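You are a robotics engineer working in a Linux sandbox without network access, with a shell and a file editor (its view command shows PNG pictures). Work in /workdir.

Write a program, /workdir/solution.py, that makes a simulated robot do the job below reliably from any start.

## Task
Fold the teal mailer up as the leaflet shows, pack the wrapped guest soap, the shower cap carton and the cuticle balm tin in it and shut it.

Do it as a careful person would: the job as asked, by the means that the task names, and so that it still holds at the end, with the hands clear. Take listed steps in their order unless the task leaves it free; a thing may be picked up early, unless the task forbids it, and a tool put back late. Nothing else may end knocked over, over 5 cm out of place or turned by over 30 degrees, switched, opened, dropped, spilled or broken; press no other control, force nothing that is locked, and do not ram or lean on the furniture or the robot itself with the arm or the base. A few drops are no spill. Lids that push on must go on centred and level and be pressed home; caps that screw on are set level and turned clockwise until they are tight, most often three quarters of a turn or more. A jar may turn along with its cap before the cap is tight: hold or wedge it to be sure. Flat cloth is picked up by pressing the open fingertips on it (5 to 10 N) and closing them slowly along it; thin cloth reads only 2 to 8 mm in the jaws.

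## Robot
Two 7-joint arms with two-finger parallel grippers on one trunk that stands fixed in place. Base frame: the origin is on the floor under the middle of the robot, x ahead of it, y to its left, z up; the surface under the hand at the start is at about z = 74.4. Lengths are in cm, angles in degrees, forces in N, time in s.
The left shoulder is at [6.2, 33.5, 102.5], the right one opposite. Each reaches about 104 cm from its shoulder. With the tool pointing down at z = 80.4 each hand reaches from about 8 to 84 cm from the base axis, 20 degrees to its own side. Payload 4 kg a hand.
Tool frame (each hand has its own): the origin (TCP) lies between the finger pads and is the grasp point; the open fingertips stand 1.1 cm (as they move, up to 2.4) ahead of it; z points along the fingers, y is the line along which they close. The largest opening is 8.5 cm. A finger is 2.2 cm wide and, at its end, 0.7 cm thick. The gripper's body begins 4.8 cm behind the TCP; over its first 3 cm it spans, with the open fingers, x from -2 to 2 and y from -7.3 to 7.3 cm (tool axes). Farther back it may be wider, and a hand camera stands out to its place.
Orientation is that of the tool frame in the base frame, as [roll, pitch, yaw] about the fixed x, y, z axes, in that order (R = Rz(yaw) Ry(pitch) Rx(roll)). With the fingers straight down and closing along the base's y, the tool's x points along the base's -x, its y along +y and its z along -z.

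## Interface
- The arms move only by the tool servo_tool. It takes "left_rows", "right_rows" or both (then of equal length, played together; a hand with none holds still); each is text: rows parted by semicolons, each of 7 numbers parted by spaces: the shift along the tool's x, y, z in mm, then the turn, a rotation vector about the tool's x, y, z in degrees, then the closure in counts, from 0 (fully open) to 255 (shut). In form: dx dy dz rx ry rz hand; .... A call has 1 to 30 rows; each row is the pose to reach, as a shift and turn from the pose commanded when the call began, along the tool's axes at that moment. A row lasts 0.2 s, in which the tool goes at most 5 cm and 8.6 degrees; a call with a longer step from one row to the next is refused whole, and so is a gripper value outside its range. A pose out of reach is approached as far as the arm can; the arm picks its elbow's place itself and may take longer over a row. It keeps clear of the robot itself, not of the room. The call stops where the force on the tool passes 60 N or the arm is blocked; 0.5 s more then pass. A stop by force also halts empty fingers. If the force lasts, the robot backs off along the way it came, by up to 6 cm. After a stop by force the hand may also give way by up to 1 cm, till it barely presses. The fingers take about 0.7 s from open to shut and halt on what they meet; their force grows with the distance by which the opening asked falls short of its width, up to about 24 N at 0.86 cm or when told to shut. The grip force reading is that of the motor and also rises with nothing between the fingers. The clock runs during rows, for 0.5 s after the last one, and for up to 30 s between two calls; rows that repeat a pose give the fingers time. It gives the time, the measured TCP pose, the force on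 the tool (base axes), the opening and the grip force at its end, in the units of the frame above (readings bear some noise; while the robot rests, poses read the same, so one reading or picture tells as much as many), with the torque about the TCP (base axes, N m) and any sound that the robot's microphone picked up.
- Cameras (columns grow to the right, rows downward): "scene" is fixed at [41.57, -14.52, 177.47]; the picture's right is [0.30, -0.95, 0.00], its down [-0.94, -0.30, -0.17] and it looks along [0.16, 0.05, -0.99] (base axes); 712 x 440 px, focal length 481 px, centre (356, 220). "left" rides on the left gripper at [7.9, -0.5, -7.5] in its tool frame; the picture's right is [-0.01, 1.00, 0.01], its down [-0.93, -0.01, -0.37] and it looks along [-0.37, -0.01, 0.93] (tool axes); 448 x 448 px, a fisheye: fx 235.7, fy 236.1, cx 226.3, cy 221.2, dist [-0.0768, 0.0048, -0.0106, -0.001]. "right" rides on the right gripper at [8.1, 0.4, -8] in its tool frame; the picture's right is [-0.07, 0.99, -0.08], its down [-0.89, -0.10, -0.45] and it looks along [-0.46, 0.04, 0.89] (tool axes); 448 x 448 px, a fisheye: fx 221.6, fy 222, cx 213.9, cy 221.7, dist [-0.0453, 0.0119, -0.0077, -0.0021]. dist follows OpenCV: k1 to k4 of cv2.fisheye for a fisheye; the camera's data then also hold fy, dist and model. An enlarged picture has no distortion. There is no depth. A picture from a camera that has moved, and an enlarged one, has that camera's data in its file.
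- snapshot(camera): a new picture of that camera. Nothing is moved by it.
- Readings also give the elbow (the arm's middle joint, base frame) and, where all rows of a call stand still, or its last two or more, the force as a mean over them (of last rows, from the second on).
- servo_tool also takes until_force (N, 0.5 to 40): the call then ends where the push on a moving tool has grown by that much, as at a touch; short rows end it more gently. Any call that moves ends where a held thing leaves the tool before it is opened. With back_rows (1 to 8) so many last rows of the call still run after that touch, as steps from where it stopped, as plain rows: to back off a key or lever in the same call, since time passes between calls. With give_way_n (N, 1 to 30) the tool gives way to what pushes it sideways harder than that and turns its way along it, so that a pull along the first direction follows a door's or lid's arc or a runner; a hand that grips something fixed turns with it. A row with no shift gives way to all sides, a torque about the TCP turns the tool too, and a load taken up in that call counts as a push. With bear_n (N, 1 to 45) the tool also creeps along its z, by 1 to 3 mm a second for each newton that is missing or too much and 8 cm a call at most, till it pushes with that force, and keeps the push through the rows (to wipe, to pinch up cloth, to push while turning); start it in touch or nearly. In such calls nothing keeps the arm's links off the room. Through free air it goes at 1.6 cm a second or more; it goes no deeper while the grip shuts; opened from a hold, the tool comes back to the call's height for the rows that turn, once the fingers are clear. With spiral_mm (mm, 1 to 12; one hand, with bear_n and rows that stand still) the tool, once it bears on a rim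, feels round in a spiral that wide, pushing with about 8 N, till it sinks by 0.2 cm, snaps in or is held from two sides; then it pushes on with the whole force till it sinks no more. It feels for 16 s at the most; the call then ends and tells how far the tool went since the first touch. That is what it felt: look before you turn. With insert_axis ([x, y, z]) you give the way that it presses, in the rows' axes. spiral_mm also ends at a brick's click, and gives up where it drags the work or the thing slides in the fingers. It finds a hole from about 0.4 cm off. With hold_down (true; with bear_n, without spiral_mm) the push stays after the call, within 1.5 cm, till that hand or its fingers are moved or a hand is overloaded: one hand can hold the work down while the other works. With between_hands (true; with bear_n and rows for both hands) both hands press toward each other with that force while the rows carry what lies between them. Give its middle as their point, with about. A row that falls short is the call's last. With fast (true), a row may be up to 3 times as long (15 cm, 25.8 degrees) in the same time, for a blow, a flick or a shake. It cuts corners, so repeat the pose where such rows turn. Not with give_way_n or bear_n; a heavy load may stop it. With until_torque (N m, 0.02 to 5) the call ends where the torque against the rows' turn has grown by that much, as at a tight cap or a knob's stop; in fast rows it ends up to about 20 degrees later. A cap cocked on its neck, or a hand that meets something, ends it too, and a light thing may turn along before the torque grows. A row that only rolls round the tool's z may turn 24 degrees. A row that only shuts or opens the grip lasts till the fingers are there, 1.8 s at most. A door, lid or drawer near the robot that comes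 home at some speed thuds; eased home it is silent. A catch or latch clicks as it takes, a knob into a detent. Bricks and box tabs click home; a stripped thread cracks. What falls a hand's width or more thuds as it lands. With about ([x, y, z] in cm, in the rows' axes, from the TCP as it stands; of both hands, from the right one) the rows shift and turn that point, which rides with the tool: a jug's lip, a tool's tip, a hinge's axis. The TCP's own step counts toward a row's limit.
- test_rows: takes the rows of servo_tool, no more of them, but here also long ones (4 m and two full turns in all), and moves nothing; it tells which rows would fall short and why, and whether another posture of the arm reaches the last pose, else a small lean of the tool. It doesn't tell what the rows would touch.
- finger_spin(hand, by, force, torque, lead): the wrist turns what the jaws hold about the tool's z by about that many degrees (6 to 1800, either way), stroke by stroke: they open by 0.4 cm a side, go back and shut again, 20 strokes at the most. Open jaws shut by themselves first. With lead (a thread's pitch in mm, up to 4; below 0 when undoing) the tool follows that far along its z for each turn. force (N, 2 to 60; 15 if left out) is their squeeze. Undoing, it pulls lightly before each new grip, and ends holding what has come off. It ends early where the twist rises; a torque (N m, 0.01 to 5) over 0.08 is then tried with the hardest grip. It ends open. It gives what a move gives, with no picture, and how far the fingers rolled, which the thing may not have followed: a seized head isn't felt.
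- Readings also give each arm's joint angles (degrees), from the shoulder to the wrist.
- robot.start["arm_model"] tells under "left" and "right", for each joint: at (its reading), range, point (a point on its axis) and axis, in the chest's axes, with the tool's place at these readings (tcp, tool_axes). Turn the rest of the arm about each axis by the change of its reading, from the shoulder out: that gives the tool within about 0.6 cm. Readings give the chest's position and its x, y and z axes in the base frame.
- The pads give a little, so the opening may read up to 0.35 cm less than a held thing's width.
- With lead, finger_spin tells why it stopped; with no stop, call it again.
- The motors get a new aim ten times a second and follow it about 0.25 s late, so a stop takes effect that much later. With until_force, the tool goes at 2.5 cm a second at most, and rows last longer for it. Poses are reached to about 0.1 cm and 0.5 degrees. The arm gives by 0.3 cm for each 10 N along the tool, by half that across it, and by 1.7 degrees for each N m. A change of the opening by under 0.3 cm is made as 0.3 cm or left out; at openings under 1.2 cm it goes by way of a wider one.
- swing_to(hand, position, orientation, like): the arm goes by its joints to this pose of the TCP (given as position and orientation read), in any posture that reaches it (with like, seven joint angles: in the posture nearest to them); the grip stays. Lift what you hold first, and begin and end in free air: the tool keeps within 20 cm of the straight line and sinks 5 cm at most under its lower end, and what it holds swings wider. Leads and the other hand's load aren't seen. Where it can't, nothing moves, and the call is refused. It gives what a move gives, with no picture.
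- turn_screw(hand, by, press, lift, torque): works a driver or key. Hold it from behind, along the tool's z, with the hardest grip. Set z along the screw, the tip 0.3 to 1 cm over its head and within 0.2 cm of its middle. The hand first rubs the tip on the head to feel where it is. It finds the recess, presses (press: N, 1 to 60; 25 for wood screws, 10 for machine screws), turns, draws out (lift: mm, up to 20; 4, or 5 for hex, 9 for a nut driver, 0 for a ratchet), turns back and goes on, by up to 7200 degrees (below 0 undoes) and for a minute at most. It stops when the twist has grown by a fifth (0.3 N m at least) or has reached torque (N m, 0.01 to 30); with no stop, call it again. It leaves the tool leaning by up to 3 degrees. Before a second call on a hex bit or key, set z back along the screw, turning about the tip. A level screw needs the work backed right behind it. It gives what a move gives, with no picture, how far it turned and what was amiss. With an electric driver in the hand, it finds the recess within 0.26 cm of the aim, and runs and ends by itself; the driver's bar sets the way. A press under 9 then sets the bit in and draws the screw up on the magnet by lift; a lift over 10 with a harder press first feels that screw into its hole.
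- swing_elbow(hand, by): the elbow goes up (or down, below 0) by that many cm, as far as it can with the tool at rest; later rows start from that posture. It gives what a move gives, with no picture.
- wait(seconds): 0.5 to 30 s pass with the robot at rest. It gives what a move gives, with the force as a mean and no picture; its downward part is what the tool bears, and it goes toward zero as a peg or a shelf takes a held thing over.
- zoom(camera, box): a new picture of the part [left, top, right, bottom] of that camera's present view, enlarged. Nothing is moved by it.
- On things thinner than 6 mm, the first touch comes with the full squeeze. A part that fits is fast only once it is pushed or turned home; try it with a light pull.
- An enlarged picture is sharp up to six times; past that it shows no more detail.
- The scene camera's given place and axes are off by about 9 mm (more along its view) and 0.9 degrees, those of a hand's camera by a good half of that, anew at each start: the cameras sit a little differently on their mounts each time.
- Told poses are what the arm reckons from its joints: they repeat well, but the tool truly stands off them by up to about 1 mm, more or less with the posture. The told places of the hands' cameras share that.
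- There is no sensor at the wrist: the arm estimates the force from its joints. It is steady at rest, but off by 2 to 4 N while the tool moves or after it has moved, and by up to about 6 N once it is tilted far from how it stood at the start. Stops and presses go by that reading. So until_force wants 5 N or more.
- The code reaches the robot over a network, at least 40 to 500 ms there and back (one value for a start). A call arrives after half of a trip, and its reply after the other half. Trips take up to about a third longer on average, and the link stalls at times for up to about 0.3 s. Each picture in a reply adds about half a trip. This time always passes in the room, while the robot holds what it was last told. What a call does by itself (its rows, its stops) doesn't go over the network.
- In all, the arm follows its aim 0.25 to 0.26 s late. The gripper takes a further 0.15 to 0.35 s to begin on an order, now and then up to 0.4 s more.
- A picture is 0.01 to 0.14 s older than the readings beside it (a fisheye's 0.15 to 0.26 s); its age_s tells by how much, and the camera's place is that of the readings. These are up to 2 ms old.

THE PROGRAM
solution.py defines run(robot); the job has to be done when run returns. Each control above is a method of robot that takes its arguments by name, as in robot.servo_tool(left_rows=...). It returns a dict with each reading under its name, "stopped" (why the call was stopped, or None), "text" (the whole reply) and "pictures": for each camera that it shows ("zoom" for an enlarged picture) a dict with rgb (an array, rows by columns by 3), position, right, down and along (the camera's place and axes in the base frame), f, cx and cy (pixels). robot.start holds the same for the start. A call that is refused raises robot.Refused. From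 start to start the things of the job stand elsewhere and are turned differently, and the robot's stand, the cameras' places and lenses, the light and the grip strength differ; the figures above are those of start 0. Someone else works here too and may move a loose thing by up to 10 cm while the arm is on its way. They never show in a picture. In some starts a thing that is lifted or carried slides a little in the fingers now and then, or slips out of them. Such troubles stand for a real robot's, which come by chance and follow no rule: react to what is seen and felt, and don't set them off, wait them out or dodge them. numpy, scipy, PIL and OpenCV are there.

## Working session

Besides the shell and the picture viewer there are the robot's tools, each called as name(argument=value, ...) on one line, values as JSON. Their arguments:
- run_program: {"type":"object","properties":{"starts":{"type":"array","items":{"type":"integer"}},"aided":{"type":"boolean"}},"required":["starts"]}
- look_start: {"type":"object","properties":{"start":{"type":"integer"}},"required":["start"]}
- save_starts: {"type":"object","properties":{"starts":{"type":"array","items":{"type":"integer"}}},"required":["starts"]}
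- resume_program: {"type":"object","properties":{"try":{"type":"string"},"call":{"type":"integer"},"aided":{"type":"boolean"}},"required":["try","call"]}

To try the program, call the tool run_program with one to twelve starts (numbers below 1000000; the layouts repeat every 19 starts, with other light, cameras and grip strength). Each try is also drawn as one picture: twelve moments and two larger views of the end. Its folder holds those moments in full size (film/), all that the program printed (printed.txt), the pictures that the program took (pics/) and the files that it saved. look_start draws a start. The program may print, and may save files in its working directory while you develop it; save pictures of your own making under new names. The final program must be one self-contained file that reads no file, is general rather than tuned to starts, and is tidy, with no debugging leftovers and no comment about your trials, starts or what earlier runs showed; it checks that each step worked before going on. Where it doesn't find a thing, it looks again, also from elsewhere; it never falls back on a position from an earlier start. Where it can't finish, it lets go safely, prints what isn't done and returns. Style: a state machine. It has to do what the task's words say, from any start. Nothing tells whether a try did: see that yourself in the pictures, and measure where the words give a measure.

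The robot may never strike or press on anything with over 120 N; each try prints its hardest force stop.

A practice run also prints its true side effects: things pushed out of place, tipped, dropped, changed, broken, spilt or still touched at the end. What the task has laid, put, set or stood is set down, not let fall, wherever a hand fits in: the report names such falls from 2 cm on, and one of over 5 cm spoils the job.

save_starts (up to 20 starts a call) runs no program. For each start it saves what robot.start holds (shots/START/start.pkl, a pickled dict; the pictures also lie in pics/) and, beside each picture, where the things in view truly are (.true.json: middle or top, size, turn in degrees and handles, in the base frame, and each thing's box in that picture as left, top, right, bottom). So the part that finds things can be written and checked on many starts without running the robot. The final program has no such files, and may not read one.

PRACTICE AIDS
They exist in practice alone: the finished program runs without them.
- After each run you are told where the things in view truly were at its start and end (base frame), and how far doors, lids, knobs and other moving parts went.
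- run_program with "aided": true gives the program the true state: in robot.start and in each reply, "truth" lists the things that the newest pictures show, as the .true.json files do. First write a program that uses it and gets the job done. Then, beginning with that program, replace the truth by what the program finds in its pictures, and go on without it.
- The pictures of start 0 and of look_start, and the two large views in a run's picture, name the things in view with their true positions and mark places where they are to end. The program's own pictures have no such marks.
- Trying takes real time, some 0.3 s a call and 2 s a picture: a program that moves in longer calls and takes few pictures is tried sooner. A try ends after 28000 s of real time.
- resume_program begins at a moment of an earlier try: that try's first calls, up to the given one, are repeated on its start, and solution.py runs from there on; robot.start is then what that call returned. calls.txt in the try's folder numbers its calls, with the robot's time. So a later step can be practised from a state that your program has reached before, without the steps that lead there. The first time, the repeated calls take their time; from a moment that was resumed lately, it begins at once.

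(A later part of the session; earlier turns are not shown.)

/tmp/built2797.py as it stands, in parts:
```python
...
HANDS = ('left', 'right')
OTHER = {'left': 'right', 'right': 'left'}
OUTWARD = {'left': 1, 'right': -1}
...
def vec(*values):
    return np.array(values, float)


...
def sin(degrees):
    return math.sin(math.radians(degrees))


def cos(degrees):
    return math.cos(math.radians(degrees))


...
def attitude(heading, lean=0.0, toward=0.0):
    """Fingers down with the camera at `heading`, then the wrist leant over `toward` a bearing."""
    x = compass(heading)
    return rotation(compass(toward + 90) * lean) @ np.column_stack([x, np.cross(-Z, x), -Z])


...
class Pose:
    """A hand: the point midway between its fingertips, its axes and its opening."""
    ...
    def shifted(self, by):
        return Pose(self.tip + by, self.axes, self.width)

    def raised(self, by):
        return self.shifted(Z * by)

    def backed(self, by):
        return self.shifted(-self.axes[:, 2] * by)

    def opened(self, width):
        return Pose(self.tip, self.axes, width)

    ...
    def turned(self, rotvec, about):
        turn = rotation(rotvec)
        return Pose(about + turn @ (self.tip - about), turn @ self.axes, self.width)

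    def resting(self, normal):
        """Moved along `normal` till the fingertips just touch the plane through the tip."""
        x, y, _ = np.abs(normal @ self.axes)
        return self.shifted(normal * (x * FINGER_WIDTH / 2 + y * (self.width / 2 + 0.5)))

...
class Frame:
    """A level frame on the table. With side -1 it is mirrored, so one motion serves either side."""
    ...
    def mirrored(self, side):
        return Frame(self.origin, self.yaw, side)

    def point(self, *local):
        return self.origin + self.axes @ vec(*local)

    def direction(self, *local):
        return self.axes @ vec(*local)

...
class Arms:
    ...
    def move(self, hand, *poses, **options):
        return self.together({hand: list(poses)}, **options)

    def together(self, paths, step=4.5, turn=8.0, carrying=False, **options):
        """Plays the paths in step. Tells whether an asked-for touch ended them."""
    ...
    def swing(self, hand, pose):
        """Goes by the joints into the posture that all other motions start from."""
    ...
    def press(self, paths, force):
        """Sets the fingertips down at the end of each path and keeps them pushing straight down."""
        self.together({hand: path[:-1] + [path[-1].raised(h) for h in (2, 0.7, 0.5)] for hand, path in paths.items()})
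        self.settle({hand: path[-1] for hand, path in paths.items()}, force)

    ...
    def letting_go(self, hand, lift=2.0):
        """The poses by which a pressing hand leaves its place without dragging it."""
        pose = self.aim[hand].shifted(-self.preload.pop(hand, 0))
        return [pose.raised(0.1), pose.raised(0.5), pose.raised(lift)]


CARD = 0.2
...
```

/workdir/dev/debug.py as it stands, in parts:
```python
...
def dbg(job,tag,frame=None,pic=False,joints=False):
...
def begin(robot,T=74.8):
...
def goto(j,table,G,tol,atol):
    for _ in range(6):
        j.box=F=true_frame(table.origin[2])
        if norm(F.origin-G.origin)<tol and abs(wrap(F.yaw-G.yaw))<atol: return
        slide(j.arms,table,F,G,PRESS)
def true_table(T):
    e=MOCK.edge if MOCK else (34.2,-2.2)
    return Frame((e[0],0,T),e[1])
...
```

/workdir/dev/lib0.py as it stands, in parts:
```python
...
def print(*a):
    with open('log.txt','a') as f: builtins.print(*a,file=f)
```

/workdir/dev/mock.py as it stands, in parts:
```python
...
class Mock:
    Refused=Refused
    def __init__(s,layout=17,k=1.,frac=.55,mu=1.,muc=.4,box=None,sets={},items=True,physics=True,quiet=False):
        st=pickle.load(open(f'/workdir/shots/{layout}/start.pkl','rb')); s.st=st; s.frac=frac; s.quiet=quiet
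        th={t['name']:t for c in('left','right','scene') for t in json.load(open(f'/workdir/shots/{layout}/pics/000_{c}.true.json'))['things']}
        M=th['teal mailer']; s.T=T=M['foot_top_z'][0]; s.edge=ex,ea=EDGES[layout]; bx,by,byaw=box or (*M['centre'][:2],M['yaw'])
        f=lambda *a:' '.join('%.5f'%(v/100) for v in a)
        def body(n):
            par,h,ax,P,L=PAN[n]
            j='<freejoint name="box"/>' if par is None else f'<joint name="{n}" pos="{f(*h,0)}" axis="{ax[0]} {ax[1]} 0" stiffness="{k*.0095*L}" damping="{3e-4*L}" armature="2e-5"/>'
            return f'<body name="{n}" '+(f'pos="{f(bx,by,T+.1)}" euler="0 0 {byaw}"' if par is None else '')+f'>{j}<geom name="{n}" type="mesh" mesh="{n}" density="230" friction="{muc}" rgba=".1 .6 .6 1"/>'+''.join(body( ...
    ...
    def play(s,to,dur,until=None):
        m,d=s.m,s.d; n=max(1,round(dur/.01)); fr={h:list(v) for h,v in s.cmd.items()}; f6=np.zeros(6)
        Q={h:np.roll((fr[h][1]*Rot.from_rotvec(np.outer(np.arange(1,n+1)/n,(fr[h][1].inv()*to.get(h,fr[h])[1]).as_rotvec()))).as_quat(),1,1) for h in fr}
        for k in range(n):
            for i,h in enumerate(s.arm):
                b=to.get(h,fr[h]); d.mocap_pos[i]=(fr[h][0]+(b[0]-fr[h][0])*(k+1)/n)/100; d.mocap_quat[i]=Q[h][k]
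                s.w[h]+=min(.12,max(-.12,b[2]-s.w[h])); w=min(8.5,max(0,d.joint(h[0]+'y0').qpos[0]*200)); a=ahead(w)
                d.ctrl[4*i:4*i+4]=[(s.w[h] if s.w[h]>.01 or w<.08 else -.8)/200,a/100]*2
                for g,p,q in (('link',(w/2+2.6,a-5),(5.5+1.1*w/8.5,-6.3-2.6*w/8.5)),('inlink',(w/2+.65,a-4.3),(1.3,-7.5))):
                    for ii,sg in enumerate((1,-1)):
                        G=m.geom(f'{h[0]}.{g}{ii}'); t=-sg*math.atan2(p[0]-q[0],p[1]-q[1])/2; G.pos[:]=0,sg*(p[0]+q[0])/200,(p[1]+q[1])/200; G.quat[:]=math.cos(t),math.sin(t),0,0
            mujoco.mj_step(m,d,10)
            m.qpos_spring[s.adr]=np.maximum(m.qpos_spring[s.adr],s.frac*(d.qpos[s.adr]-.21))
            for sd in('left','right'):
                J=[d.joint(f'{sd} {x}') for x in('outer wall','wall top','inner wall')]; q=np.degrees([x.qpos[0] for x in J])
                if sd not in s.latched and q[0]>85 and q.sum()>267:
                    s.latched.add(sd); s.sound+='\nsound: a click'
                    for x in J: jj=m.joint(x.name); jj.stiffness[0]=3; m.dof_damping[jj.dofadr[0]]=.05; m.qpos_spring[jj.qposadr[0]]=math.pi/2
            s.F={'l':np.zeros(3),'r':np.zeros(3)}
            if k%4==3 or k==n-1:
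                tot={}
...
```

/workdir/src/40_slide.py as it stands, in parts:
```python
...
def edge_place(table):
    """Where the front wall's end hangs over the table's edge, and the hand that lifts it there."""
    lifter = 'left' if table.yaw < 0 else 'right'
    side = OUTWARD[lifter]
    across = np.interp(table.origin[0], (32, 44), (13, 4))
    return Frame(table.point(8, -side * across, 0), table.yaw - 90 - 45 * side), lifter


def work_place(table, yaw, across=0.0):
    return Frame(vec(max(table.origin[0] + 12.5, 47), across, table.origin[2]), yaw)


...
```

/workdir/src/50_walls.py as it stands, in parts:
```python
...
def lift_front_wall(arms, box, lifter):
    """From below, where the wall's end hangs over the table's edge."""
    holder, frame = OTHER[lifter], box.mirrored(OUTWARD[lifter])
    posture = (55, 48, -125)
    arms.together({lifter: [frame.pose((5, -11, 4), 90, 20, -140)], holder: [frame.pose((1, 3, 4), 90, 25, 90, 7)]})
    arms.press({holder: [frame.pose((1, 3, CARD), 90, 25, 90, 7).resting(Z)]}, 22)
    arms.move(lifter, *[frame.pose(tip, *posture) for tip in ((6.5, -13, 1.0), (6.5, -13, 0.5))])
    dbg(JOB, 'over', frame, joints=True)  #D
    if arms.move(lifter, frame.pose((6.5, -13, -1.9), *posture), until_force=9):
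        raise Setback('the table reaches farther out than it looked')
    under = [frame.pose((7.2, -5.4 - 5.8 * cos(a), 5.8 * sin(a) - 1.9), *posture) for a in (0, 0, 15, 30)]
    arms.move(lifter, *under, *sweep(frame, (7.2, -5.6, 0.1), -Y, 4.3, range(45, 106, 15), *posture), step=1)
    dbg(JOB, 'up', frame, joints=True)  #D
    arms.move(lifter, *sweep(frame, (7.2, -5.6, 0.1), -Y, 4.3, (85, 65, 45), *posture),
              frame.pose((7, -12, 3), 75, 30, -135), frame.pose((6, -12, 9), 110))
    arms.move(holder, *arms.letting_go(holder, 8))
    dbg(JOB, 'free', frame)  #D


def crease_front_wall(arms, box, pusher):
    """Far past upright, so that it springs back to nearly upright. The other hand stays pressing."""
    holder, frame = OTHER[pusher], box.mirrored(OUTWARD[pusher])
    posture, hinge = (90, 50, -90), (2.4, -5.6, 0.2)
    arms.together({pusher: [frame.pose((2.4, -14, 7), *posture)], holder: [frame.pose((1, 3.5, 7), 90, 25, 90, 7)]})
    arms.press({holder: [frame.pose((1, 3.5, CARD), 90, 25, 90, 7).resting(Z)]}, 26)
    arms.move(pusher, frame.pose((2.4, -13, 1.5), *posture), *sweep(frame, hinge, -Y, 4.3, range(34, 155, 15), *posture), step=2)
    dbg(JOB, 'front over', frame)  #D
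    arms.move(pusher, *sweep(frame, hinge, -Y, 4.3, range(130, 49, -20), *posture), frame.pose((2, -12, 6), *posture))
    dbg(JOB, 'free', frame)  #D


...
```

```bash
cd /workdir && dev/L; sed -n 28,34p runs/024*/calls.txt
```

```text
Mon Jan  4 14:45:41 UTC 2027
t74,10.0 #4 t=78 |l[ 0.2 36. 12.8] F[ 2 -1 -1] w0.0 |r[-0.1 -6.3 12.5] F[ 1 2 -1] w0.2 |M[-0. -0.3 8.5] 0 18 fw=56 lfe=-1 low=-1 rfe=-1
t74,20.0 #7 t=80 |l[ 0.2 36. 12.9] F[ 2 -1 -1] w0.0 |r[-0.1 -6.3 22.5] F[ 0 1 -1] w0.2 |M[-0.2 -1.2 16.8] 0 37 fw=37 lfe=-1 low=-1 rfe=-1
t74,28.0 #10 t=82 |l[ 0.2 36. 12.9] F[ 2 -1 -1] w0.0 |r[-0.1 -6.3 30.5] F[ 2 1 -1] w0.2 |M[-0.1 -1.3 24.6] 0 39 fw=34 lfe=-1 low=-1 rfe=-1
t50,28.0 #13 t=84 |l[ 0.2 36. 12.9] F[ 2 -1 -1] w0.0 |r[-0.1 -7.2 29.9] F[-1 3 -2] w0.2 |M[-0.1 -0.5 26. ] 0 22 fw=28 lfe=-1 low=-1 rfe=-1
t74,20.0 #16 t=86 |l[ 0.2 36. 12.9] F[ 1 -1 -1] w0.0 |r[-0.2 -6.3 22.5] F[ 0 2 -1] w0.2 |M[-0.1 -1.2 16.7] 0 37 fw=37 lfe=-1 low=-1 rfe=-1
t74,8.0 #19 t=88 |l[ 0.2 36. 12.9] F[ 2 0 -2] w0.0 |r[-0.1 -6.3 10.4] F[ 0 1 -1] w0.2 |M[-0.1 -0.2 6.7] 0 14 fw=59 lfe=-1 low=-1 rfe=-1
t74,0.0 #22 t=90 |l[ 0.2 36. 12.9] F[ 2 0 -2] w0.0 |r[-0.1 -6.3 2.5] F[ 0 1 -1] w0.2 |M[-0.1 0. 0.1] 0 0 fw=74 lfe=-1 low=-1 rfe=-1
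free #23 t=92 |l[ 0.2 36. 12.9] F[ 2 0 -1] w0.0 |r[-0.1 -6.3 2.5] F[ 0 1 -1] w5.0 |M[-0.1 0. 0.1] 0 0 fw=70 lfe=-1 low=-1 rfe=-1
free #26 t=128 |l[ 0.2 36. 12.9] F[ 2 -1 -2] w0.0 |r[-0.1 -6.3 2.5] F[ 0 1 -1] w5.0 |M[0. 0.1 0.1] 1 0 fw=70 lfe=-1 low=-1 rfe=-1
28 65.4 s servo_tool
29 67.2 s servo_tool
30 67.3 s snapshot
31 71.4 s servo_tool
32 76.4 s servo_tool
33 77.6 s servo_tool
34 78.7 s servo_tool
```

```bash
cd /workdir && ls runs/025*/film runs/025*/pics; python3 -c "
import cv2,glob
print(cv2.imread(glob.glob('runs/025*/film/*')[0]).shape)"; dev/P zoom 024; cat runs/024*/pics/*zoom.json | head -50
```

```text
runs/025_start17/film:
00_65s.png
01_71s.png
02_71s.png
03_76s.png
04_76s.png
05_82s.png
06_82s.png
07_88s.png
08_94s.png
09_125s.png
10_125s.png
11_128s.png

runs/025_start17/pics:
048_scene.json
048_scene.png
050_zoom.json
050_zoom.png
051_zoom.json
051_zoom.png
053_zoom.json
053_zoom.png
054_zoom.json
054_zoom.png
057_zoom.json
057_zoom.png
058_zoom.json
058_zoom.png
060_zoom.json
060_zoom.png
061_zoom.json
061_zoom.png
063_zoom.json
063_zoom.png
064_zoom.json
064_zoom.png
067_zoom.json
067_zoom.png
068_zoom.json
068_zoom.png
070_zoom.json
070_zoom.png
071_zoom.json
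071_zoom.png
(400, 640, 3)
['/workdir/runs/024_start17/pics/054_zoom.png']
{"position": [37.82, -21.18, 172.7], "right": [0.9345, -0.3561, 0.0], "down": [-0.34, -0.8922, -0.2972], "along": [0.1058, 0.2777, -0.9548], "f": 973.1, "cx": 373.3, "cy": 185.5, "age_s": 0.091}
```

View /workdir/dev/v.png

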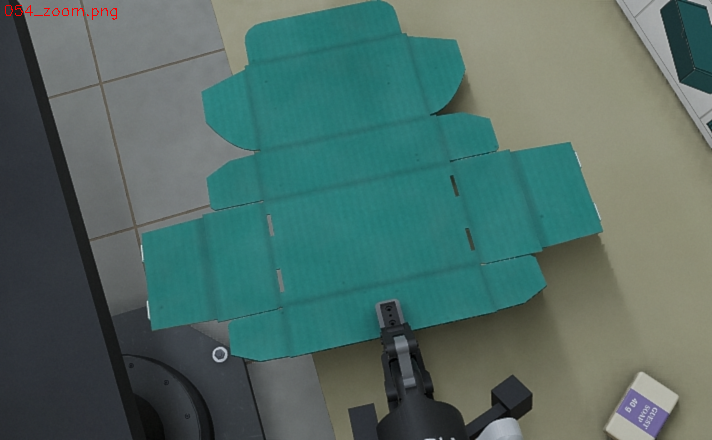

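```bash
cd /workdir && python3 - <<'E'
s=open('dev/mock.py').read()
s=s.replace('k=1.,frac','k=.35,frac').replace('damping="{3e-4*L}" armature="2e-5"','damping="{2e-4*L}" armature="2e-5" frictionloss="{2e-4*L}"')
s=s.replace("m.qpos_spring[s.adr]=np.maximum(m.qpos_spring[s.adr],s.frac*(d.qpos[s.adr]-.21))","m.qpos_spring[s.adr]=np.minimum(np.maximum(m.qpos_spring[s.adr],np.minimum(s.frac*(d.qpos[s.adr]-.21),d.qpos[s.adr])),d.qpos[s.adr]+.74)")
open('dev/mock.py','w').write(s)
s=open('src/40_slide.py').read()
s=s.replace("max(table.origin[0] + 12.5, 47)","max(table.origin[0] + 9, 47)")
open('src/40_slide.py','w').write(s)
s=open('src/50_walls.py').read()
s=s[:s.index('def crease_front_wall')]
s=s.replace("range(45, 106, 15)","range(45, 136, 15)").replace("(85, 65, 45)","(110, 85, 60)")
s+='''def wall_grip(box, hand, angle=90, width=0.0):
    """The pose in which a hand holds the front wall, standing at that angle, by its faces."""
    frame = box.mirrored(-OUTWARD[hand])
    return frame.pose((5, -5.6, 3.0), 180, 28, 0, width).turned(box.axes[:, 0] * (90 - angle), box.point(0, -5.6, 0.1))


def take_wall(arms, box, hand, angle):
    grip = wall_grip(box, hand, angle)
    arms.move(hand, grip.opened(4).backed(7), grip.opened(4).backed(5), grip.opened(4), grip.opened(2), *[grip] * 4)


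def leave_wall(arms, hand):
    grip = arms.aim[hand]
    arms.move(hand, *[grip.opened(2.5)] * 4, grip.opened(2.5).backed(8))


def crease_back_wall(arms, box, holder):
    """The lid is pinned to the table and the base is carried over it by the front wall."""
    pinner = OTHER[holder]
    frame = box.mirrored(-OUTWARD[pinner])

    def carried(angle):
        wall = np.interp(angle, (0, 50, 146), (70, 90, 105))
        return wall_grip(box, holder, wall).shifted(box.direction(0, 1 - cos(angle), sin(angle)) * 11.2)

    spot = frame.pose((6.5, 20.5, CARD), 90, 35, 0).resting(Z)
    arms.press({pinner: [spot.raised(8), spot]}, 14)
    arms.move(holder, *map(carried, np.linspace(0, 146, 15)), step=2)
    dbg(JOB, 'back over', box, pic=True)  #D
    arms.move(holder, *map(carried, np.linspace(146, 75, 7)))
    arms.move(pinner, *arms.letting_go(pinner), frame.pose((22, 17, 5), 90, 35, 0), frame.pose((28, 10, 12), 90, 35, 0))
    arms.move(holder, *map(carried, np.linspace(75, 0, 8)))
    dbg(JOB, 'back up', box, pic=True)  #D


def fold_ears(arms, box, hand):
    """Both ears of one side go far inward, so that they spring back to nearly square."""
    frame = box.mirrored(-OUTWARD[hand])

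    def pushing(end, wall, angle, *posture):
        up, inward = vec(0, end * cos(wall), sin(wall)), vec(0, -end * sin(wall), cos(wall))
        tip = vec(9.33, 5.6 * end, 0.1) + up * 2.3 + 3.8 * (X * cos(angle) + inward * sin(angle))
        return frame.pose(tip, *posture).resting(frame.direction(*(X * sin(angle) - inward * cos(angle))))

    def back(angle):
        return pushing(1, np.interp(angle, (0, 60, 150), (63, 72, 63)), angle,
                       *(np.interp(angle, (60, 150), ends) for ends in ((180, 140), (58, 45), (0, -40))))

    def front(angle):
        return pushing(-1, 90, angle, 130, 20, np.interp(angle, (0, 150), (-50, 20)))

    arms.together({hand: [back(-35).backed(9), back(-35)], OTHER[hand]: [wall_grip(box, OTHER[hand])]})
    arms.move(hand, *map(back, range(-20, 161, 15)))
    dbg(JOB, 'back ear', frame, pic=True)  #D
    arms.move(hand, *map(back, (140, 115, 90, 70)), back(70).backed(8), front(-30).raised(7), front(-30))
    arms.move(hand, *map(front, range(-20, 161, 15)))
    dbg(JOB, 'front ear', frame)  #D
    arms.move(hand, *map(front, (140, 115, 90, 65)), front(65).backed(8))
    dbg(JOB, 'ears', frame, pic=True)  #D


def roll_side(arms, box, hand):
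    """The holder tips the box so that the hand gets under the side, which it rolls up, over and home."""
    holder, frame = OTHER[hand], box.mirrored(-OUTWARD[hand])

    def tipped(pose, roll):
        return pose.turned(frame.direction(0, -roll, 0) * frame.side, frame.point(-9.58, 0, 0))

    def pushing(outer, top, lean):
        inner = outer + 2 * top
        spot = vec(9.58, 0, 0.1) + sum(length * vec(cos(a), 0, sin(a)) for length, a in ((5.8, outer), (0.49, outer + top), (3.8, inner)))
        finger = spot + vec(sin(inner), 0, -cos(inner)) * 0.45
        width = max(0.0, 9.6 - finger[0])
        pose = frame.pose(finger + X * (width / 2 + 0.32), 90, 22, -90, width)
        return pose.turned(frame.direction(0, lean, 0) * frame.side, pose.tip)

    start = pushing(0, 0, 72).raised(-1.8)
    arms.together({holder: [wall_grip(box, holder, 70), tipped(wall_grip(box, holder, 70), 20)],
                   hand: [tipped(start.backed(6), 20).raised(5), tipped(start.backed(6), 20)]})
    arms.move(hand, tipped(start, 20))
    dbg(JOB, 'under', frame, pic=True)  #D
    rising = [(outer, np.interp(outer, (0, 60), (20, 0))) for outer in range(0, 91, 10)]
    arms.together({holder: [tipped(wall_grip(box, holder, 70), roll) for _, roll in rising],
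                   hand: [tipped(pushing(outer, outer / 4, np.interp(outer, (0, 80), (72, 0))), roll) for outer, roll in rising]})
    dbg(JOB, 'raised', frame, pic=True)  #D
    arms.move(holder, wall_grip(box, holder))
    for tops in ((30, 35, 40, 45), (50, 55, 60, 65), (70, 75, 80, 85)):
        arms.move(hand, *[pushing(90, top, 0) for top in tops], step=0.4)
        dbg(JOB, 'rolled', frame, pic=True)  #D
    arms.move(hand, *[frame.pose((9.33, 0, 2.1), 90, 22, -90, w) for w in (1, 0, 0, 0, 0)])
    dbg(JOB, 'squeezed', frame)  #D
    arms.move(hand, *[arms.aim[hand].opened(3)] * 4, arms.aim[hand].opened(3).backed(8))
    dbg(JOB, 'side', frame, pic=True)  #D
'''
open('src/50_walls.py','w').write(s)
E
cat > dev/e3.py <<'E'
def run(robot):
    j,A,F,T=begin(robot); table=true_table(T); table=Frame(table.origin+X*.4,.01)
    for h in HANDS: A.swing(h,Pose((45,30*OUTWARD[h],T+25),attitude(-60*OUTWARD[h])))
    G,fr=edge_place(table); goto(j,table,G,1.5,6); ot=OTHER[fr]
    lift_front_wall(A,j.box,fr)
    A.move(ot,Pose((50,30*OUTWARD[ot],T+15),attitude(0)))
    take_wall(A,j.box,fr,68); dbg(j,'taken',joints=True)
    j.box=B=work_place(table,-90)
    A.move(fr,wall_grip(B,fr,70).raised(.2),wall_grip(B,fr,70),step=2.5); dbg(j,'moved',joints=True)
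    crease_back_wall(A,B,fr)
    fold_ears(A,B,ot)
    take_wall(A,B,ot,90); leave_wall(A,fr); dbg(j,'swapped')
    fold_ears(A,B,fr)
    roll_side(A,B,fr)
E
dev/M e3.py "quiet=1,items=0"
```

```text
slid |M[-0.5 -0.1 0.1] 2 0 lfe=-1 liw=-1 lwt=-1  >> l.pad0/bw:14 l.pad1/bw:13 r.pad0/riw:8 r.pad1/riw:8
over |M[-0. -0. 0.1] 0 0 liw=-1 lwt=-1  >> l.pad0/base:12 l.pad1/base:12 WARN {'r:j4': 144.1}
up |M[0. 0. 0.1] -0 0 fw=135 liw=-1 lwt=-1  >> l.pad0/base:12 l.pad1/base:12 r.pad0/fw:3 WARN {'r:j4': 142.9}
free |M[0. 0. 0.1] -0 0 fw=67 liw=-1 lwt=-1  >> l.pad0/base:12 l.pad1/base:12 r.pad0/fw:3
taken |M[-0. 0. 0.1] -0 0 fw=68 liw=-1 lwt=-1  >> r.pad0/fw:24 r.pad1/fw:24
moved |M[-0.1 -0. 0.1] 0 0 fw=70 low=-1  >> r.pad0/fw:30 r.pad1/fw:31
back over |M[-0. 10.2 3.4] 0 146 bw=144 fw=-41 lfe=-42 liw=1 lwt=1 l=2 rbe=-1 riw=1 rwt=1  >> base/lbe:25 base/rbe:13 l.pad1/lid:17 l.plug/lfe:2 lbe/low:11 r.pad0/fw:25 r.pad1/fw:26 rbe/row:8
back up |M[-0. -0. 0.1] 0 0 bw=62 fw=70 l=-7  >> base/lbe:23 base/rbe:13 l.pad1/lid:16 l.plug/lfe:1 lbe/low:11 r.inlink0/fw:16 r.inlink1/fw:16 r.pad0/fw:34 r.pad1/fw:36 rbe/row:8
back ear |M[ 0. -0. 0.1] -0 0 bw=55 fw=90 lbe=156 l=-4  >> l.pad0/lbe:1 l.pad1/lbe:3 r.inlink0/fw:9 r.inlink1/fw:9 r.pad0/fw:30 r.pad1/fw:30
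front ear |M[-0. -0. 0.1] 0 0 bw=64 fw=89 lbe=79 lfe=162 l=-5  >> l.pad0/lbe:0 l.pad0/lfe:1 l.pad1/lbe:1 l.pad1/lfe:1 r.pad0/fw:28 r.pad1/fw:30
ears |M[0. 0. 0.1] 0 0 bw=64 fw=89 lbe=79 lfe=84 l=-5  >> l.pad0/lfe:1 r.inlink0/fw:3 r.inlink1/fw:3 r.pad0/fw:27 r.pad1/fw:25
swapped |M[0. 0. 0.1] -0 0 bw=64 fw=89 lbe=79 lfe=82 l=-5 rbe=-1 row=-1  >> l.inlink0/fw:25 l.inlink1/fw:21 l.pad0/fw:37 l.pad1/fw:39 r.pad0/fw:25 r.pad1/fw:27
back ear |M[0. 0. 0.1] -0 0 bw=49 fw=89 lbe=79 lfe=82 l=-6 rbe=151  >> l.inlink0/fw:24 l.inlink1/fw:17 l.pad0/fw:36 l.pad1/fw:38 r.pad0/rbe:2 r.pad1/rbe:1
front ear |M[ 0.1 -0.1 0.2] -1 1 bw=64 fw=90 lbe=79 lfe=82 low=1 l=-5 rbe=77 rfe=160 row=-2  >> l.inlink0/fw:15 l.inlink1/fw:12 l.pad0/fw:37 l.pad1/fw:39 r.pad0/rbe:1 r.pad0/rfe:1 r.pad1/rbe:0 r.pad1/rfe:2
ears |M[0.1 0. 0.2] -0 1 bw=65 fw=90 lbe=79 lfe=82 low=1 l=-5 rbe=77 rfe=83 riw=1 row=-2 rwt=1  >> l.inlink0/fw:19 l.inlink1/fw:22 l.pad0/fw:31 l.pad1/fw:33 r.pad1/rfe:1
under |M[-0.5 -0.1 3.5] -1 21 bw=66 fw=69 lbe=79 lfe=82 low=21 l=-4 rbe=78 rfe=82 riw=-1 row=-4 rwt=-1  >> l.inlink0/fw:21 l.inlink1/fw:18 l.pad0/fw:37 l.pad1/fw:38 WARN {'l:j4': 143.8}
raised |M[ 0.1 -0. 0.2] -1 1 bw=65 fw=70 lbe=79 lfe=82 low=1 lwt=-1 l=-5 rbe=80 rfe=83 riw=40 row=64 rwt=45  >> l.inlink0/fw:16 l.inlink1/fw:11 l.pad0/fw:36 l.pad1/fw:37 r.pad1/riw:1 WARN {'l:j4': 143.8}
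rolled |M[ 0.1 -0.1 0.1] -1 0 bw=67 fw=90 lbe=79 lfe=82 liw=-1 low=1 lwt=-1 l=-5 rbe=83 rfe=86 riw=56 row=41 rwt=59  >> l.inlink0/fw:14 l.inlink1/fw:14 l.pad0/fw:34 l.pad1/fw:33 r.pad0/riw:2 rfe/row:2
rolled |M[ 0.1 -0.1 0.1] -1 0 bw=65 fw=90 lbe=79 lfe=82 liw=-1 low=1 lwt=-1 l=-5 rbe=91 rfe=92 riw=67 row=20 rwt=82  >> l.pad0/fw:35 l.pad1/fw:36 r.pad0/riw:26 rbe/riw:20 rfe/riw:20
rolled |M[ 0.1 -0.1 0.1] -1 0 bw=65 fw=90 lbe=79 lfe=82 liw=-1 low=1 lwt=-1 l=-5 rbe=89 rfe=89 riw=82 row=14 rwt=87  >> l.inlink0/fw:6 l.inlink1/fw:6 l.pad0/fw:25 l.pad1/fw:24 r.pad0/riw:3 rbe/riw:2 rfe/riw:3
squeezed |M[ 0.1 -0.1 0.1] -0 0 bw=65 fw=90 lbe=79 lfe=82 liw=-1 low=1 lwt=-1 l=-5 rbe=90 rfe=90 riw=83 row=17 rwt=87  >> l.pad0/fw:32 l.pad1/fw:33 r.pad0/rbe:11 r.pad0/rfe:19 r.pad0/riw:2 r.pad1/rbe:10 r.pad1/rfe:20 rbe/riw:2
side |M[0.1 0. 0.1] -0 0 bw=65 fw=89 lbe=79 lfe=82 liw=-1 low=1 lwt=-1 l=-5 rbe=79 rfe=85 riw=42 row=32 rwt=47  >> l.inlink0/fw:15 l.inlink1/fw:10 l.pad0/fw:37 l.pad1/fw:38 r.pad0/riw:1
```

View /workdir/dev/v.png

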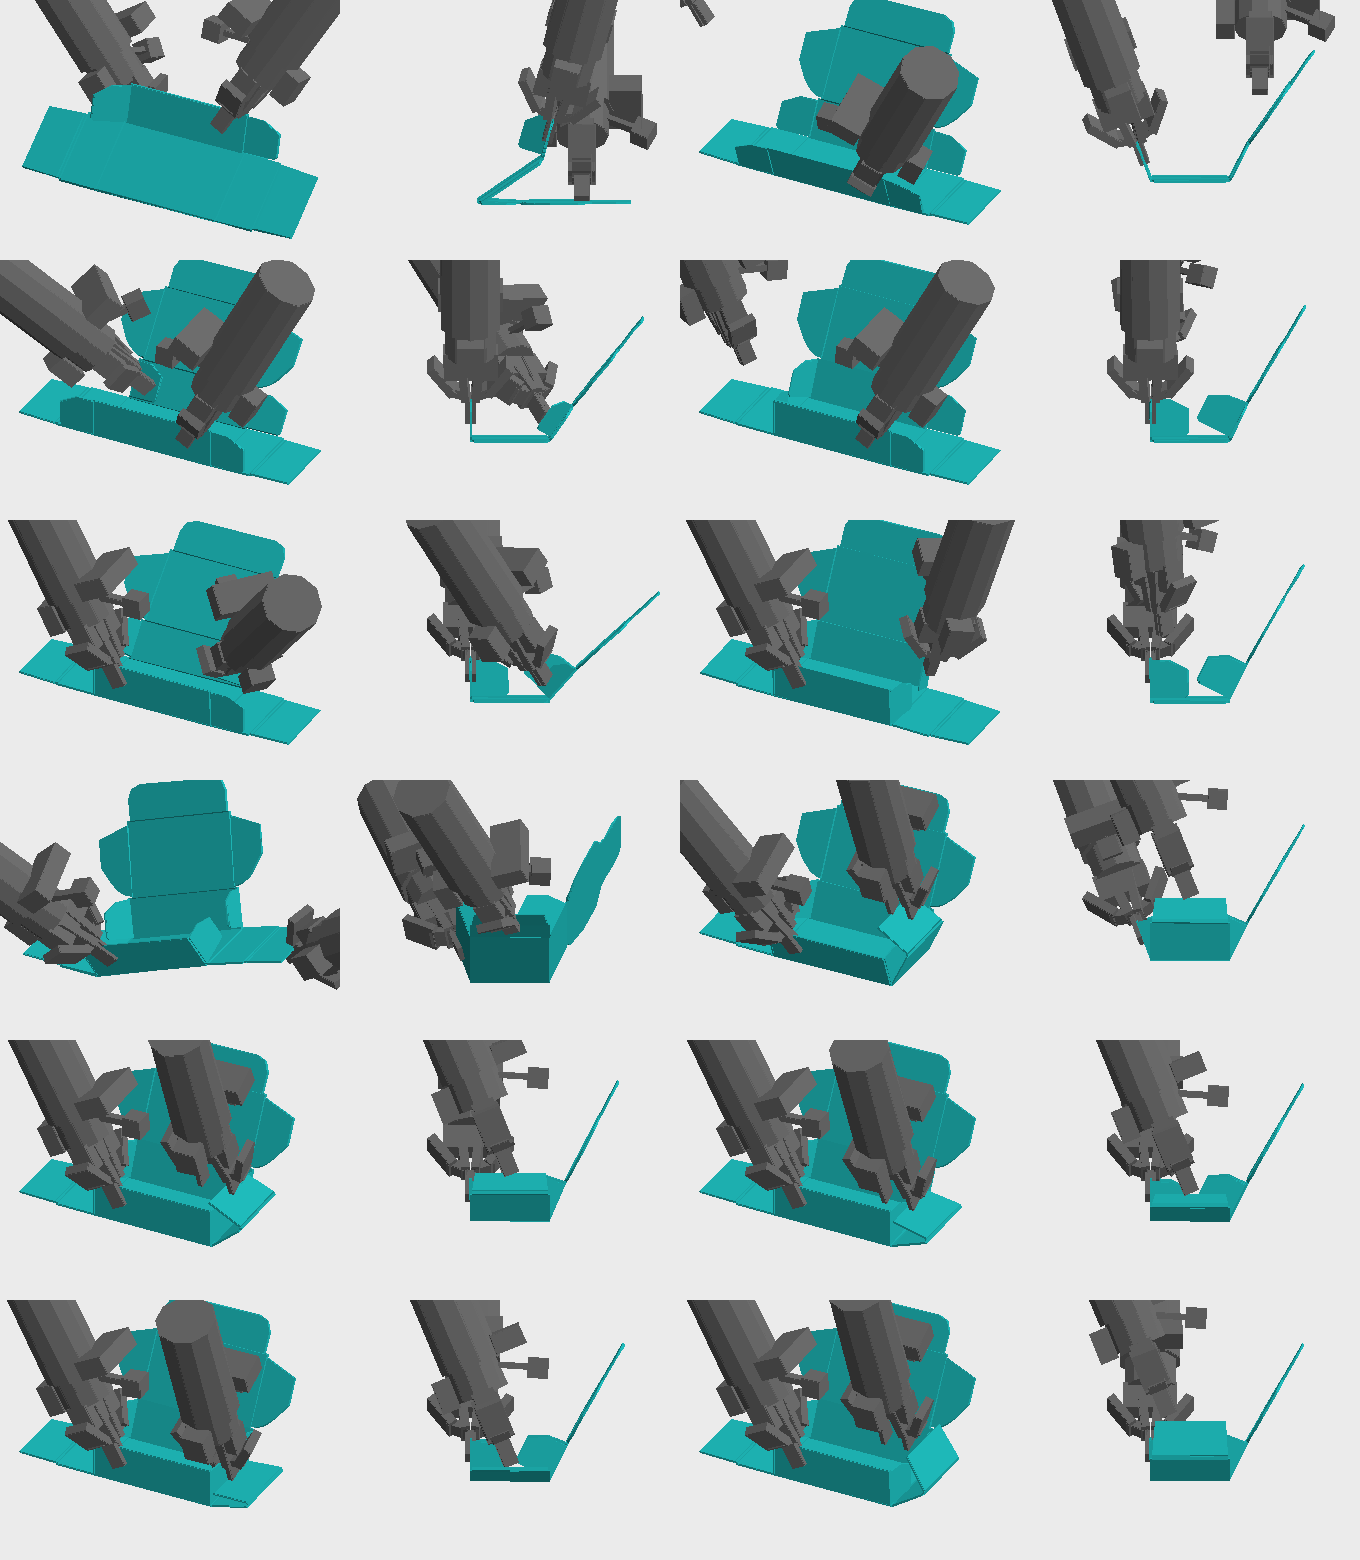

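```bash
cd /workdir && python3 - <<'E'
s=open('dev/mock.py').read()
s=s.replace("(w/2+.65,a-4.3)","(w/2+.95,a-4.3)")
open('dev/mock.py','w').write(s)
s=open('dev/M').read()
s=s.replace("f=r.frames[-12:]","f=r.frames[-int(os.environ.get('N',4)):]")
open('dev/M','w').write(s)
s=open('src/50_walls.py').read()
s=s.replace("(5, -5.6, 3.0)","(5, -5.6, 3.3)").replace("(0, 50, 146), (70, 90, 105)","(0, 50), (70, 90)").replace("146","141")
a=s.index("    def pushing(outer, top, lean)"); b=s.index("    arms.move(hand, *[frame.pose((9.33")
s=s[:a]+'''    def pushing(outer, top, roll=0):
        inner = outer + 2 * top
        spot = vec(9.58, 0, 0.1) + sum(length * vec(cos(a), 0, sin(a)) for length, a in ((5.8, outer), (0.49, outer + top), (2.7, inner)))
        finger = spot + vec(sin(inner), 0, -cos(inner)) * np.interp(top, (0, 45, 80), (0.7, 0.5, 0.15))
        lean = np.interp(top, (33, 45, 65), (52, 35, 0)) + roll
        width = np.interp(top, (0, 33), (0, 4.6)) if top < 33 else (9.8 - finger[0]) / cos(lean)
        pose = frame.pose(finger + X * width / 2, 90, 22, -90, width)
        return tipped(pose.turned(frame.direction(0, lean, 0) * frame.side, frame.point(*finger)), roll)

    start = pushing(0, 0, 20).raised(-2.2)
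    arms.together({holder: [wall_grip(box, holder, 70), tipped(wall_grip(box, holder, 70), 20)],
                   hand: [start.shifted(frame.direction(7, 0, rise)) for rise in (7, 0)]})
    arms.move(hand, start)
    dbg(JOB, 'under', frame, pic=True)  #D
    rising = [(outer, np.interp(outer, (0, 60), (20, 0))) for outer in range(0, 91, 10)]
    arms.together({holder: [tipped(wall_grip(box, holder, 70), roll) for _, roll in rising],
                   hand: [pushing(outer, outer * 0.36, roll) for outer, roll in rising]})
    dbg(JOB, 'raised', frame, pic=True)  #D
    arms.move(holder, wall_grip(box, holder))
    for tops in ((35, 40, 45), (50, 55, 60, 65), (70, 75, 80, 85)):
        arms.move(hand, *[pushing(90, top) for top in tops], step=0.4)
        dbg(JOB, 'rolled', frame, pic=True)  #D
'''+s[b:].replace("(9.33, 0, 2.1)","(9.33, 0, 3.2)")
open('src/50_walls.py','w').write(s)
E
dev/M e3.py "quiet=1,items=0" | tail -7
```

```text
under |M[-0.8 0. 3.3] 0 19 bw=62 fw=70 lbe=79 lfe=82 low=19 l=-6 rbe=79 rfe=82 riw=-24 row=19 rwt=-23  >> l.pad0/fw:26 l.pad1/fw:25 r.inlink1/riw:27 r.pad1/riw:1 WARN {'l:j4': 144.0}
raised |M[-0.1 0. 0.1] 0 0 bw=61 fw=70 lbe=79 lfe=82 liw=-1 low=1 lwt=-1 l=-6 rbe=93 rfe=92 riw=29 row=90 rwt=33  >> l.pad0/fw:26 l.pad1/fw:25 r.inlink1/riw:5 r.pad0/row:1 r.pad1/riw:4 WARN {'l:j4': 144.0}
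rolled |M[-0.1 0. 0.1] 0 0 bw=63 fw=90 lbe=79 lfe=82 liw=-1 low=1 lwt=-1 l=-5 rbe=94 rfe=89 riw=52 row=90 rwt=37  >> l.pad0/fw:28 l.pad1/fw:27 r.pad0/row:2 r.pad1/riw:1 rbe/riw:4
rolled |M[-0. 0. 0.1] 0 0 bw=64 fw=90 lbe=79 lfe=82 liw=-1 low=1 lwt=-1 l=-6 rbe=90 rfe=89 riw=105 row=90 rwt=14  >> l.pad0/fw:26 l.pad1/fw:24 r.pad0/row:1 r.pad1/riw:14 rbe/riw:139 rbe/rwt:89 rfe/row:3
rolled |M[0.5 0.1 0.1] -1 0 bw=64 fw=89 lbe=79 lfe=82 l=-5 rbe=90 rfe=90 riw=114 row=90 rwt=12  >> l.pad0/fw:26 l.pad1/fw:28 r.pad0/row:25 r.pad1/riw:42 rbe/riw:457 rbe/rwt:302
squeezed |M[0.6 0. 0.1] -1 0 bw=64 fw=89 lbe=79 lfe=82 l=-5 rbe=90 rfe=90 riw=115 row=90 rwt=13  >> l.pad0/fw:26 l.pad1/fw:29 r.pad0/row:25 r.pad1/riw:45 rbe/riw:496 rbe/rwt:342
side |M[0.1 0. 0.1] -0 0 bw=62 fw=89 lbe=79 lfe=82 liw=-1 lwt=-1 l=-5 rbe=81 rfe=86 riw=59 row=43 rwt=17  >> l.pad0/fw:25 l.pad1/fw:27 r.pad0/row:24 r.pad1/riw:41 rbe/riw:483 rbe/rwt:283
```

```bash
cd /workdir && sed -i 's/raised(-2.2)/raised(-3.5)/' src/50_walls.py && dev/M e3.py "quiet=1,items=0" | tail -7 | head -2; dev/B e3.py
```

```text
under |M[-0.7 0. 3.3] 0 19 bw=62 fw=70 lbe=79 lfe=82 low=19 l=-5 rbe=79 rfe=82 riw=-28 row=24 rwt=-27  >> l.pad0/fw:26 l.pad1/fw:25 r.knee1/riw:8 WARN {'l:j4': 144.0}
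raised |M[-0.1 0. 0.1] 0 0 bw=62 fw=70 lbe=79 lfe=82 liw=-1 low=1 lwt=-1 l=-6 rbe=93 rfe=93 riw=29 row=90 rwt=33  >> l.pad0/fw:25 l.pad1/fw:24 r.knee1/riw:1 r.pad0/row:1 r.pad1/riw:1 WARN {'l:j4': 144.0}
```

run_program(starts=[17], aided=true)

```text
start 17: the program ran to its end; ended at 134 s after 64 calls; force stops 0; side effects: guest box front is still touched; picture: runs/026_start17/film.png
truly, at the start (base frame, cm): teal mailer middle [51.9, 2.8, 74.9], turned -97.0 degrees; wrapped guest soap middle [64.2, -23.4, 75.7], turned -145.0 degrees; teal mailer inside top [52.3, 2.8, 75.0], turned -97.0 degrees; shower cap carton middle [40.5, -25.9, 75.7], turned -27.0 degrees; cuticle balm tin middle [47.4, 33.3, 75.6], turned -134.0 degrees; teal mailer right inner wall middle [49.7, -15.8, 74.9], turned to 0.0 degrees (shut 90.0, open 0.0); teal mailer right wall top middle [50.1, -12.7, 74.9], turned to 0.0 degrees (shut 90.0, open 0.0); teal mailer right outer wall middle [50.4, -9.6, 74.9], turned to -0.0 degrees (shut 90.0, open 0.0); teal mailer left front ear middle [45.1, 15.5, 74.9], turned to -0.0 degrees (shut 90.0, open 0.0); teal mailer right back ear middle [58.8, -9.9, 74.9], turned to 0.0 degrees (shut 90.0, open 0.0); teal mailer right front ear middle [42.3, -7.9, 74.9], turned to -0.0 degrees (shut 90.0, open 0.0); teal mailer left outer wall middle [53.4, 15.2, 74.9], turned to -0.0 degrees (shut 90.0, open 0.0); teal mailer left wall top middle [53.8, 18.3, 74.9], turned to 0.0 degrees (shut 90.0, open 0.0); teal mailer front wall middle [43.5, 3.8, 74.9], turned to 0.0 degrees (shut 90.0, open 0.0); teal mailer left inner wall middle [54.2, 21.4, 74.9], turned to 0.0 degrees (shut 90.0, open 0.0); teal mailer right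 lid wing middle [67.6, -10.1, 74.9], turned to 0.0 degrees (shut 90.0, open 0.0)
truly, at the end (base frame, cm): teal mailer middle [47.4, -0.2, 75.1], turned -91.0 degrees; wrapped guest soap middle [64.2, -23.4, 75.7], turned -145.0 degrees; teal mailer inside top [47.8, -0.2, 75.1], turned -91.0 degrees; shower cap carton middle [40.5, -25.9, 75.7], turned -27.0 degrees; cuticle balm tin middle [44.7, 36.2, 75.6], turned -146.0 degrees; teal mailer left front ear middle [44.2, 9.5, 78.1], turned to 84.4 degrees (shut 90.0, open 0.0); teal mailer front wall middle [41.6, -0.1, 78.0], turned to 84.0 degrees (shut 90.0, open 0.0); teal mailer right inner wall middle [47.5, -6.1, 82.7], turned to 37.3 degrees (shut 90.0, open 0.0); teal mailer right wall top middle [47.4, -8.6, 81.0], turned to 9.1 degrees (shut 90.0, open 0.0); teal mailer right front ear middle [42.3, -7.1, 78.0], turned to 159.7 degrees (shut 90.0, open 0.0); teal mailer left outer wall middle [47.6, 12.3, 75.3], turned to 5.2 degrees (shut 90.0, open 0.0); teal mailer right outer wall middle [47.4, -9.2, 77.9], turned to 100.7 degrees (shut 90.0, open 0.0); teal mailer left back ear middle [52.6, 9.6, 78.5], turned to 78.1 degrees (shut 90.0, open 0.0); teal mailer left wall top middle [47.7, 15.4, 75.6], turned to 1.1 degrees (shut 90.0, open 0.0); teal mailer right back ear middle [52.4, -8.8, 78.5], turned to 109.8 degrees (shut 90.0, open 0.0); teal mailer left inner wall middle [47.7, 18.5, 76.0], turned to 0.3 degrees (shut 90.0, open 0.0)
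truly, parts that move: teal mailer right inner wall turns from 90 (shut) to 0 (open) degrees: 0 at the start, 0 to 73.1 on the way, 37.3 at the end; teal mailer right wall top turns from 90 (shut) to 0 (open) degrees: 0 at the start, -0.1 to 24.5 on the way, 9.1 at the end; teal mailer right outer wall turns from 90 (shut) to 0 (open) degrees: -0 at the start, -1 to 109 on the way, 100.7 at the end; teal mailer left front ear turns from 90 (shut) to 0 (open) degrees: -0 at the start, -0 to 165.6 on the way, 84.4 at the end; teal mailer right back ear turns from 90 (shut) to 0 (open) degrees: 0 at the start, 0 to 152.1 on the way, 109.8 at the end; teal mailer right front ear turns from 90 (shut) to 0 (open) degrees: -0 at the start, -0 to 172 on the way, 159.7 at the end; teal mailer left outer wall turns from 90 (shut) to 0 (open) degrees: -0 at the start, -1.2 to 19.2 on the way, 5.2 at the end; teal mailer left wall top turns from 90 (shut) to 0 (open) degrees: 0 at the start, 0 to 1.1 on the way, 1.1 at the end
```

```bash
cd /workdir && dev/L; dev/P zoom
```

```text
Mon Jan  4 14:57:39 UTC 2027
slid #9 t=24 |l[-7.9 8. 10.1] F[-1 -1 -1] w0.0 |r[18.2 -0.7 10.2] F[ 0 -1 0] w0.0 |M[-0.6 -0.4 0.1] -0 0
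over #14 t=32 |l[0.9 3.1 0.5] F[ 4 -4 21] w7.4[ 0 49 -18 99 -10 47 -51] |r[ 6.4 -12.9 0.4] F[ 1 3 -1] w0.0[ 18 60 -30 145 14 -54 42] |M[0. 0. 0.1] 0 0
up #16 t=39 |l[0.9 3.1 0.5] F[ 3 -3 21] w7.4[ 0 49 -18 99 -10 47 -51] |r[ 7.1 -2.7 3.4] F[1 0 0] w0.0[ 18 53 -34 127 13 -30 34] |M[0. 0. 0.1] 0 0 fw=136
  ! stopped in row 4 (left hand): the held thing left the tool; the commanded pose is now the measured one
free #19 t=46 |l[0.9 3.1 8.6] F[ 0 -1 -2] w7.1 |r[ 6. -12. 9.1] F[ 1 0 -1] w0.0 |M[0. 0. 0.1] 0 0 fw=68
taken #21 t=54 |l[-7.6 19. 15. ] F[ 0 -1 -1] w0.0[-11 27 -21 98 11 57 -14] |r[ 5. -6.8 3.2] F[-2 1 -2] w0.2[ -6 54 -47 112 6 17 112] |M[0. 0. 0.1] 0 0 fw=68
moved #22 t=56 |l[-30. 3. 15.] F[ 0 -1 -1] w0.0[-11 27 -21 98 11 57 -14] |r[ 5. -6.7 3.2] F[-3 0 0] w0.2[ -2 42 -39 138 -16 -24 89] |M[0. 0. 0.2] 0 0 fw=70
back over #29 t=68 |l[-6.5 20.5 0.3] F[ 0 -2 12] w0.0 |r[ 5. 14.3 10.6] F[-3 1 5] w0.2 |M[ 0. 10. 3.7] 0 140 fw=-51 llw=1 low=-1 row=-1
back up #33 t=75 |l[-28. 10. 12.] F[ 0 -2 -2] w0.0 |r[ 5. -6.7 3.2] F[-2 -1 0] w0.2 |M[-0.1 0.1 0.1] 0 0 bw=56 fw=70 llw=1 row=1
back ear #36 t=82 |l[6. 5.1 3. ] F[ 0 -2 0] w0.0 |r[-5. -5.6 3.5] F[3 0 2] w0.2 |M[0.1 0. 0.1] 0 0 bw=54 fw=90 lbe=152 llw=1
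front ear #38 t=90 |l[ 6.2 -3.4 2.4] F[ 0 -1 -2] w0.0 |r[-5. -5.7 3.5] F[3 0 3] w0.2 |M[0.1 0. 0.1] 0 0 bw=54 fw=90 lbe=79 lfe=166
ears #40 t=92 |l[14.6 -3.6 9.8] F[ 0 -2 -1] w0.0 |r[-5. -5.6 3.5] F[3 0 3] w0.2 |M[0.1 0. 0.1] 0 0 bw=54 fw=90 lbe=79 lfe=85
swapped #42 t=99 |l[-5.1 -5.6 3.3] F[ 0 -1 0] w0.2 |r[ 8.8 -5.7 10.5] F[-3 0 -1] w2.5 |M[-0.1 -0.1 0.2] 0 0 bw=54 fw=90 lbe=79 lfe=85
back ear #45 t=105 |l[-5.1 -5.6 3.3] F[ 0 0 -1] w0.2 |r[5.9 4.9 3.1] F[0 0 0] w0.0 |M[-0.1 -0.1 0.2] 0 0 bw=54 fw=89 lbe=78 lfe=85 rbe=152
front ear #47 t=113 |l[-5. -5.6 3.3] F[0 0 0] w0.2 |r[ 6.1 -3.4 2.4] F[-1 1 -1] w0.0 |M[-0.1 -0.1 0.2] 0 0 bw=54 fw=89 lbe=78 lfe=85 rbe=78 rfe=162
ears #49 t=115 |l[-5. -5.6 3.3] F[ 0 0 -1] w0.2 |r[14.6 -3.6 10. ] F[-1 -1 -1] w0.0 |M[-0.1 -0.1 0.2] 0 0 bw=54 fw=89 lbe=78 lfe=85 rbe=78 rfe=83
under #52 t=119 |l[-6.4 -6.7 4.4] F[ 0 -3 -2] w0.2 |r[17.1 -0.1 5.7] F[-1 1 0] w0.0 |M[-0.7 -0.1 3.3] 0 19 fw=70 lbe=78 lfe=84 low=18 lwt=1 rbe=78 rfe=83 riw=5 row=7 rwt=6
raised #54 t=122 |l[-5. -6.7 3.1] F[-1 -2 0] w0.2 |r[ 8.5 -0. 6.3] F[-1 1 -2] w4.5 |M[-0.2 -0.1 0.2] 1 0 fw=70 lbe=78 lfe=84 low=6 lwt=1 rbe=115 rfe=130 riw=8 row=106 rwt=9
rolled #57 t=125 |l[-5.1 -5.5 3.5] F[ 1 -2 2] w0.4 |r[ 8.2 -0.1 5.8] F[1 0 3] w4.1 |M[-0.1 0.4 0.2] 0 1 bw=54 fw=84 lbe=78 lfe=84 low=6 lwt=1 rbe=114 rfe=166 riw=40 row=102 rwt=24
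rolled #59 t=128 |l[-5.1 -5.6 3.3] F[ 0 -3 -2] w0.5 |r[ 7.4 -0.2 6.4] F[-6 -5 28] w3.2 |M[-0.1 0.4 0.1] 0 0 bw=57 fw=82 lbe=78 lfe=84 low=6 lwt=1 rbe=121 rfe=170 riw=59 row=108 rwt=15
rolled #61 t=130 |l[-4.9 -5.5 3.3] F[ 4 -2 -5] w0.5 |r[ 6.8 -0.1 6.1] F[-20 -4 43] w1.9 |M[0.2 0.5 0.1] 0 0 bw=59 fw=82 lbe=78 lfe=84 low=6 lwt=1 rbe=125 rfe=170 riw=66 row=109 rwt=12
squeezed #62 t=131 |l[-4.8 -5.5 3.3] F[ 6 -2 -5] w0.5 |r[ 7.1 -0. 6.1] F[-20 -4 45] w1.7 |M[0.2 0.6 0.1] 0 0 bw=60 fw=81 lbe=78 lfe=84 low=6 lwt=1 rbe=125 rfe=172 riw=73 row=109 rwt=8
side #64 t=134 |l[-4.9 -5.3 3.6] F[ 2 -1 3] w0.4 |r[ 9.3 -3. 10.7] F[ 0 -3 -1] w3.0 |M[0.2 0.4 0.3] -1 1 fw=84 lbe=78 lfe=84 low=5 lwt=1 rbe=110 rfe=160 riw=37 row=101 rwt=9
['/workdir/runs/026_start17/pics/039_zoom.png', '/workdir/runs/026_start17/pics/044_zoom.png', '/workdir/runs/026_start17/pics/048_zoom.png', '/workdir/runs/026_start17/pics/053_zoom.png', '/workdir/runs/026_start17/pics/060_zoom.png', '/workdir/runs/026_start17/pics/065_zoom.png', '/workdir/runs/026_start17/pics/068_zoom.png', '/workdir/runs/026_start17/pics/071_zoom.png', '/workdir/runs/026_start17/pics/074_zoom.png', '/workdir/runs/026_start17/pics/077_zoom.png', '/workdir/runs/026_start17/pics/079_zoom.png', '/workdir/runs/026_start17/pics/082_zoom.png']
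```

```bash
cd /workdir && dev/P zoom 026 5:9
```

```text
['/workdir/runs/026_start17/pics/065_zoom.png', '/workdir/runs/026_start17/pics/068_zoom.png', '/workdir/runs/026_start17/pics/071_zoom.png', '/workdir/runs/026_start17/pics/074_zoom.png']
```

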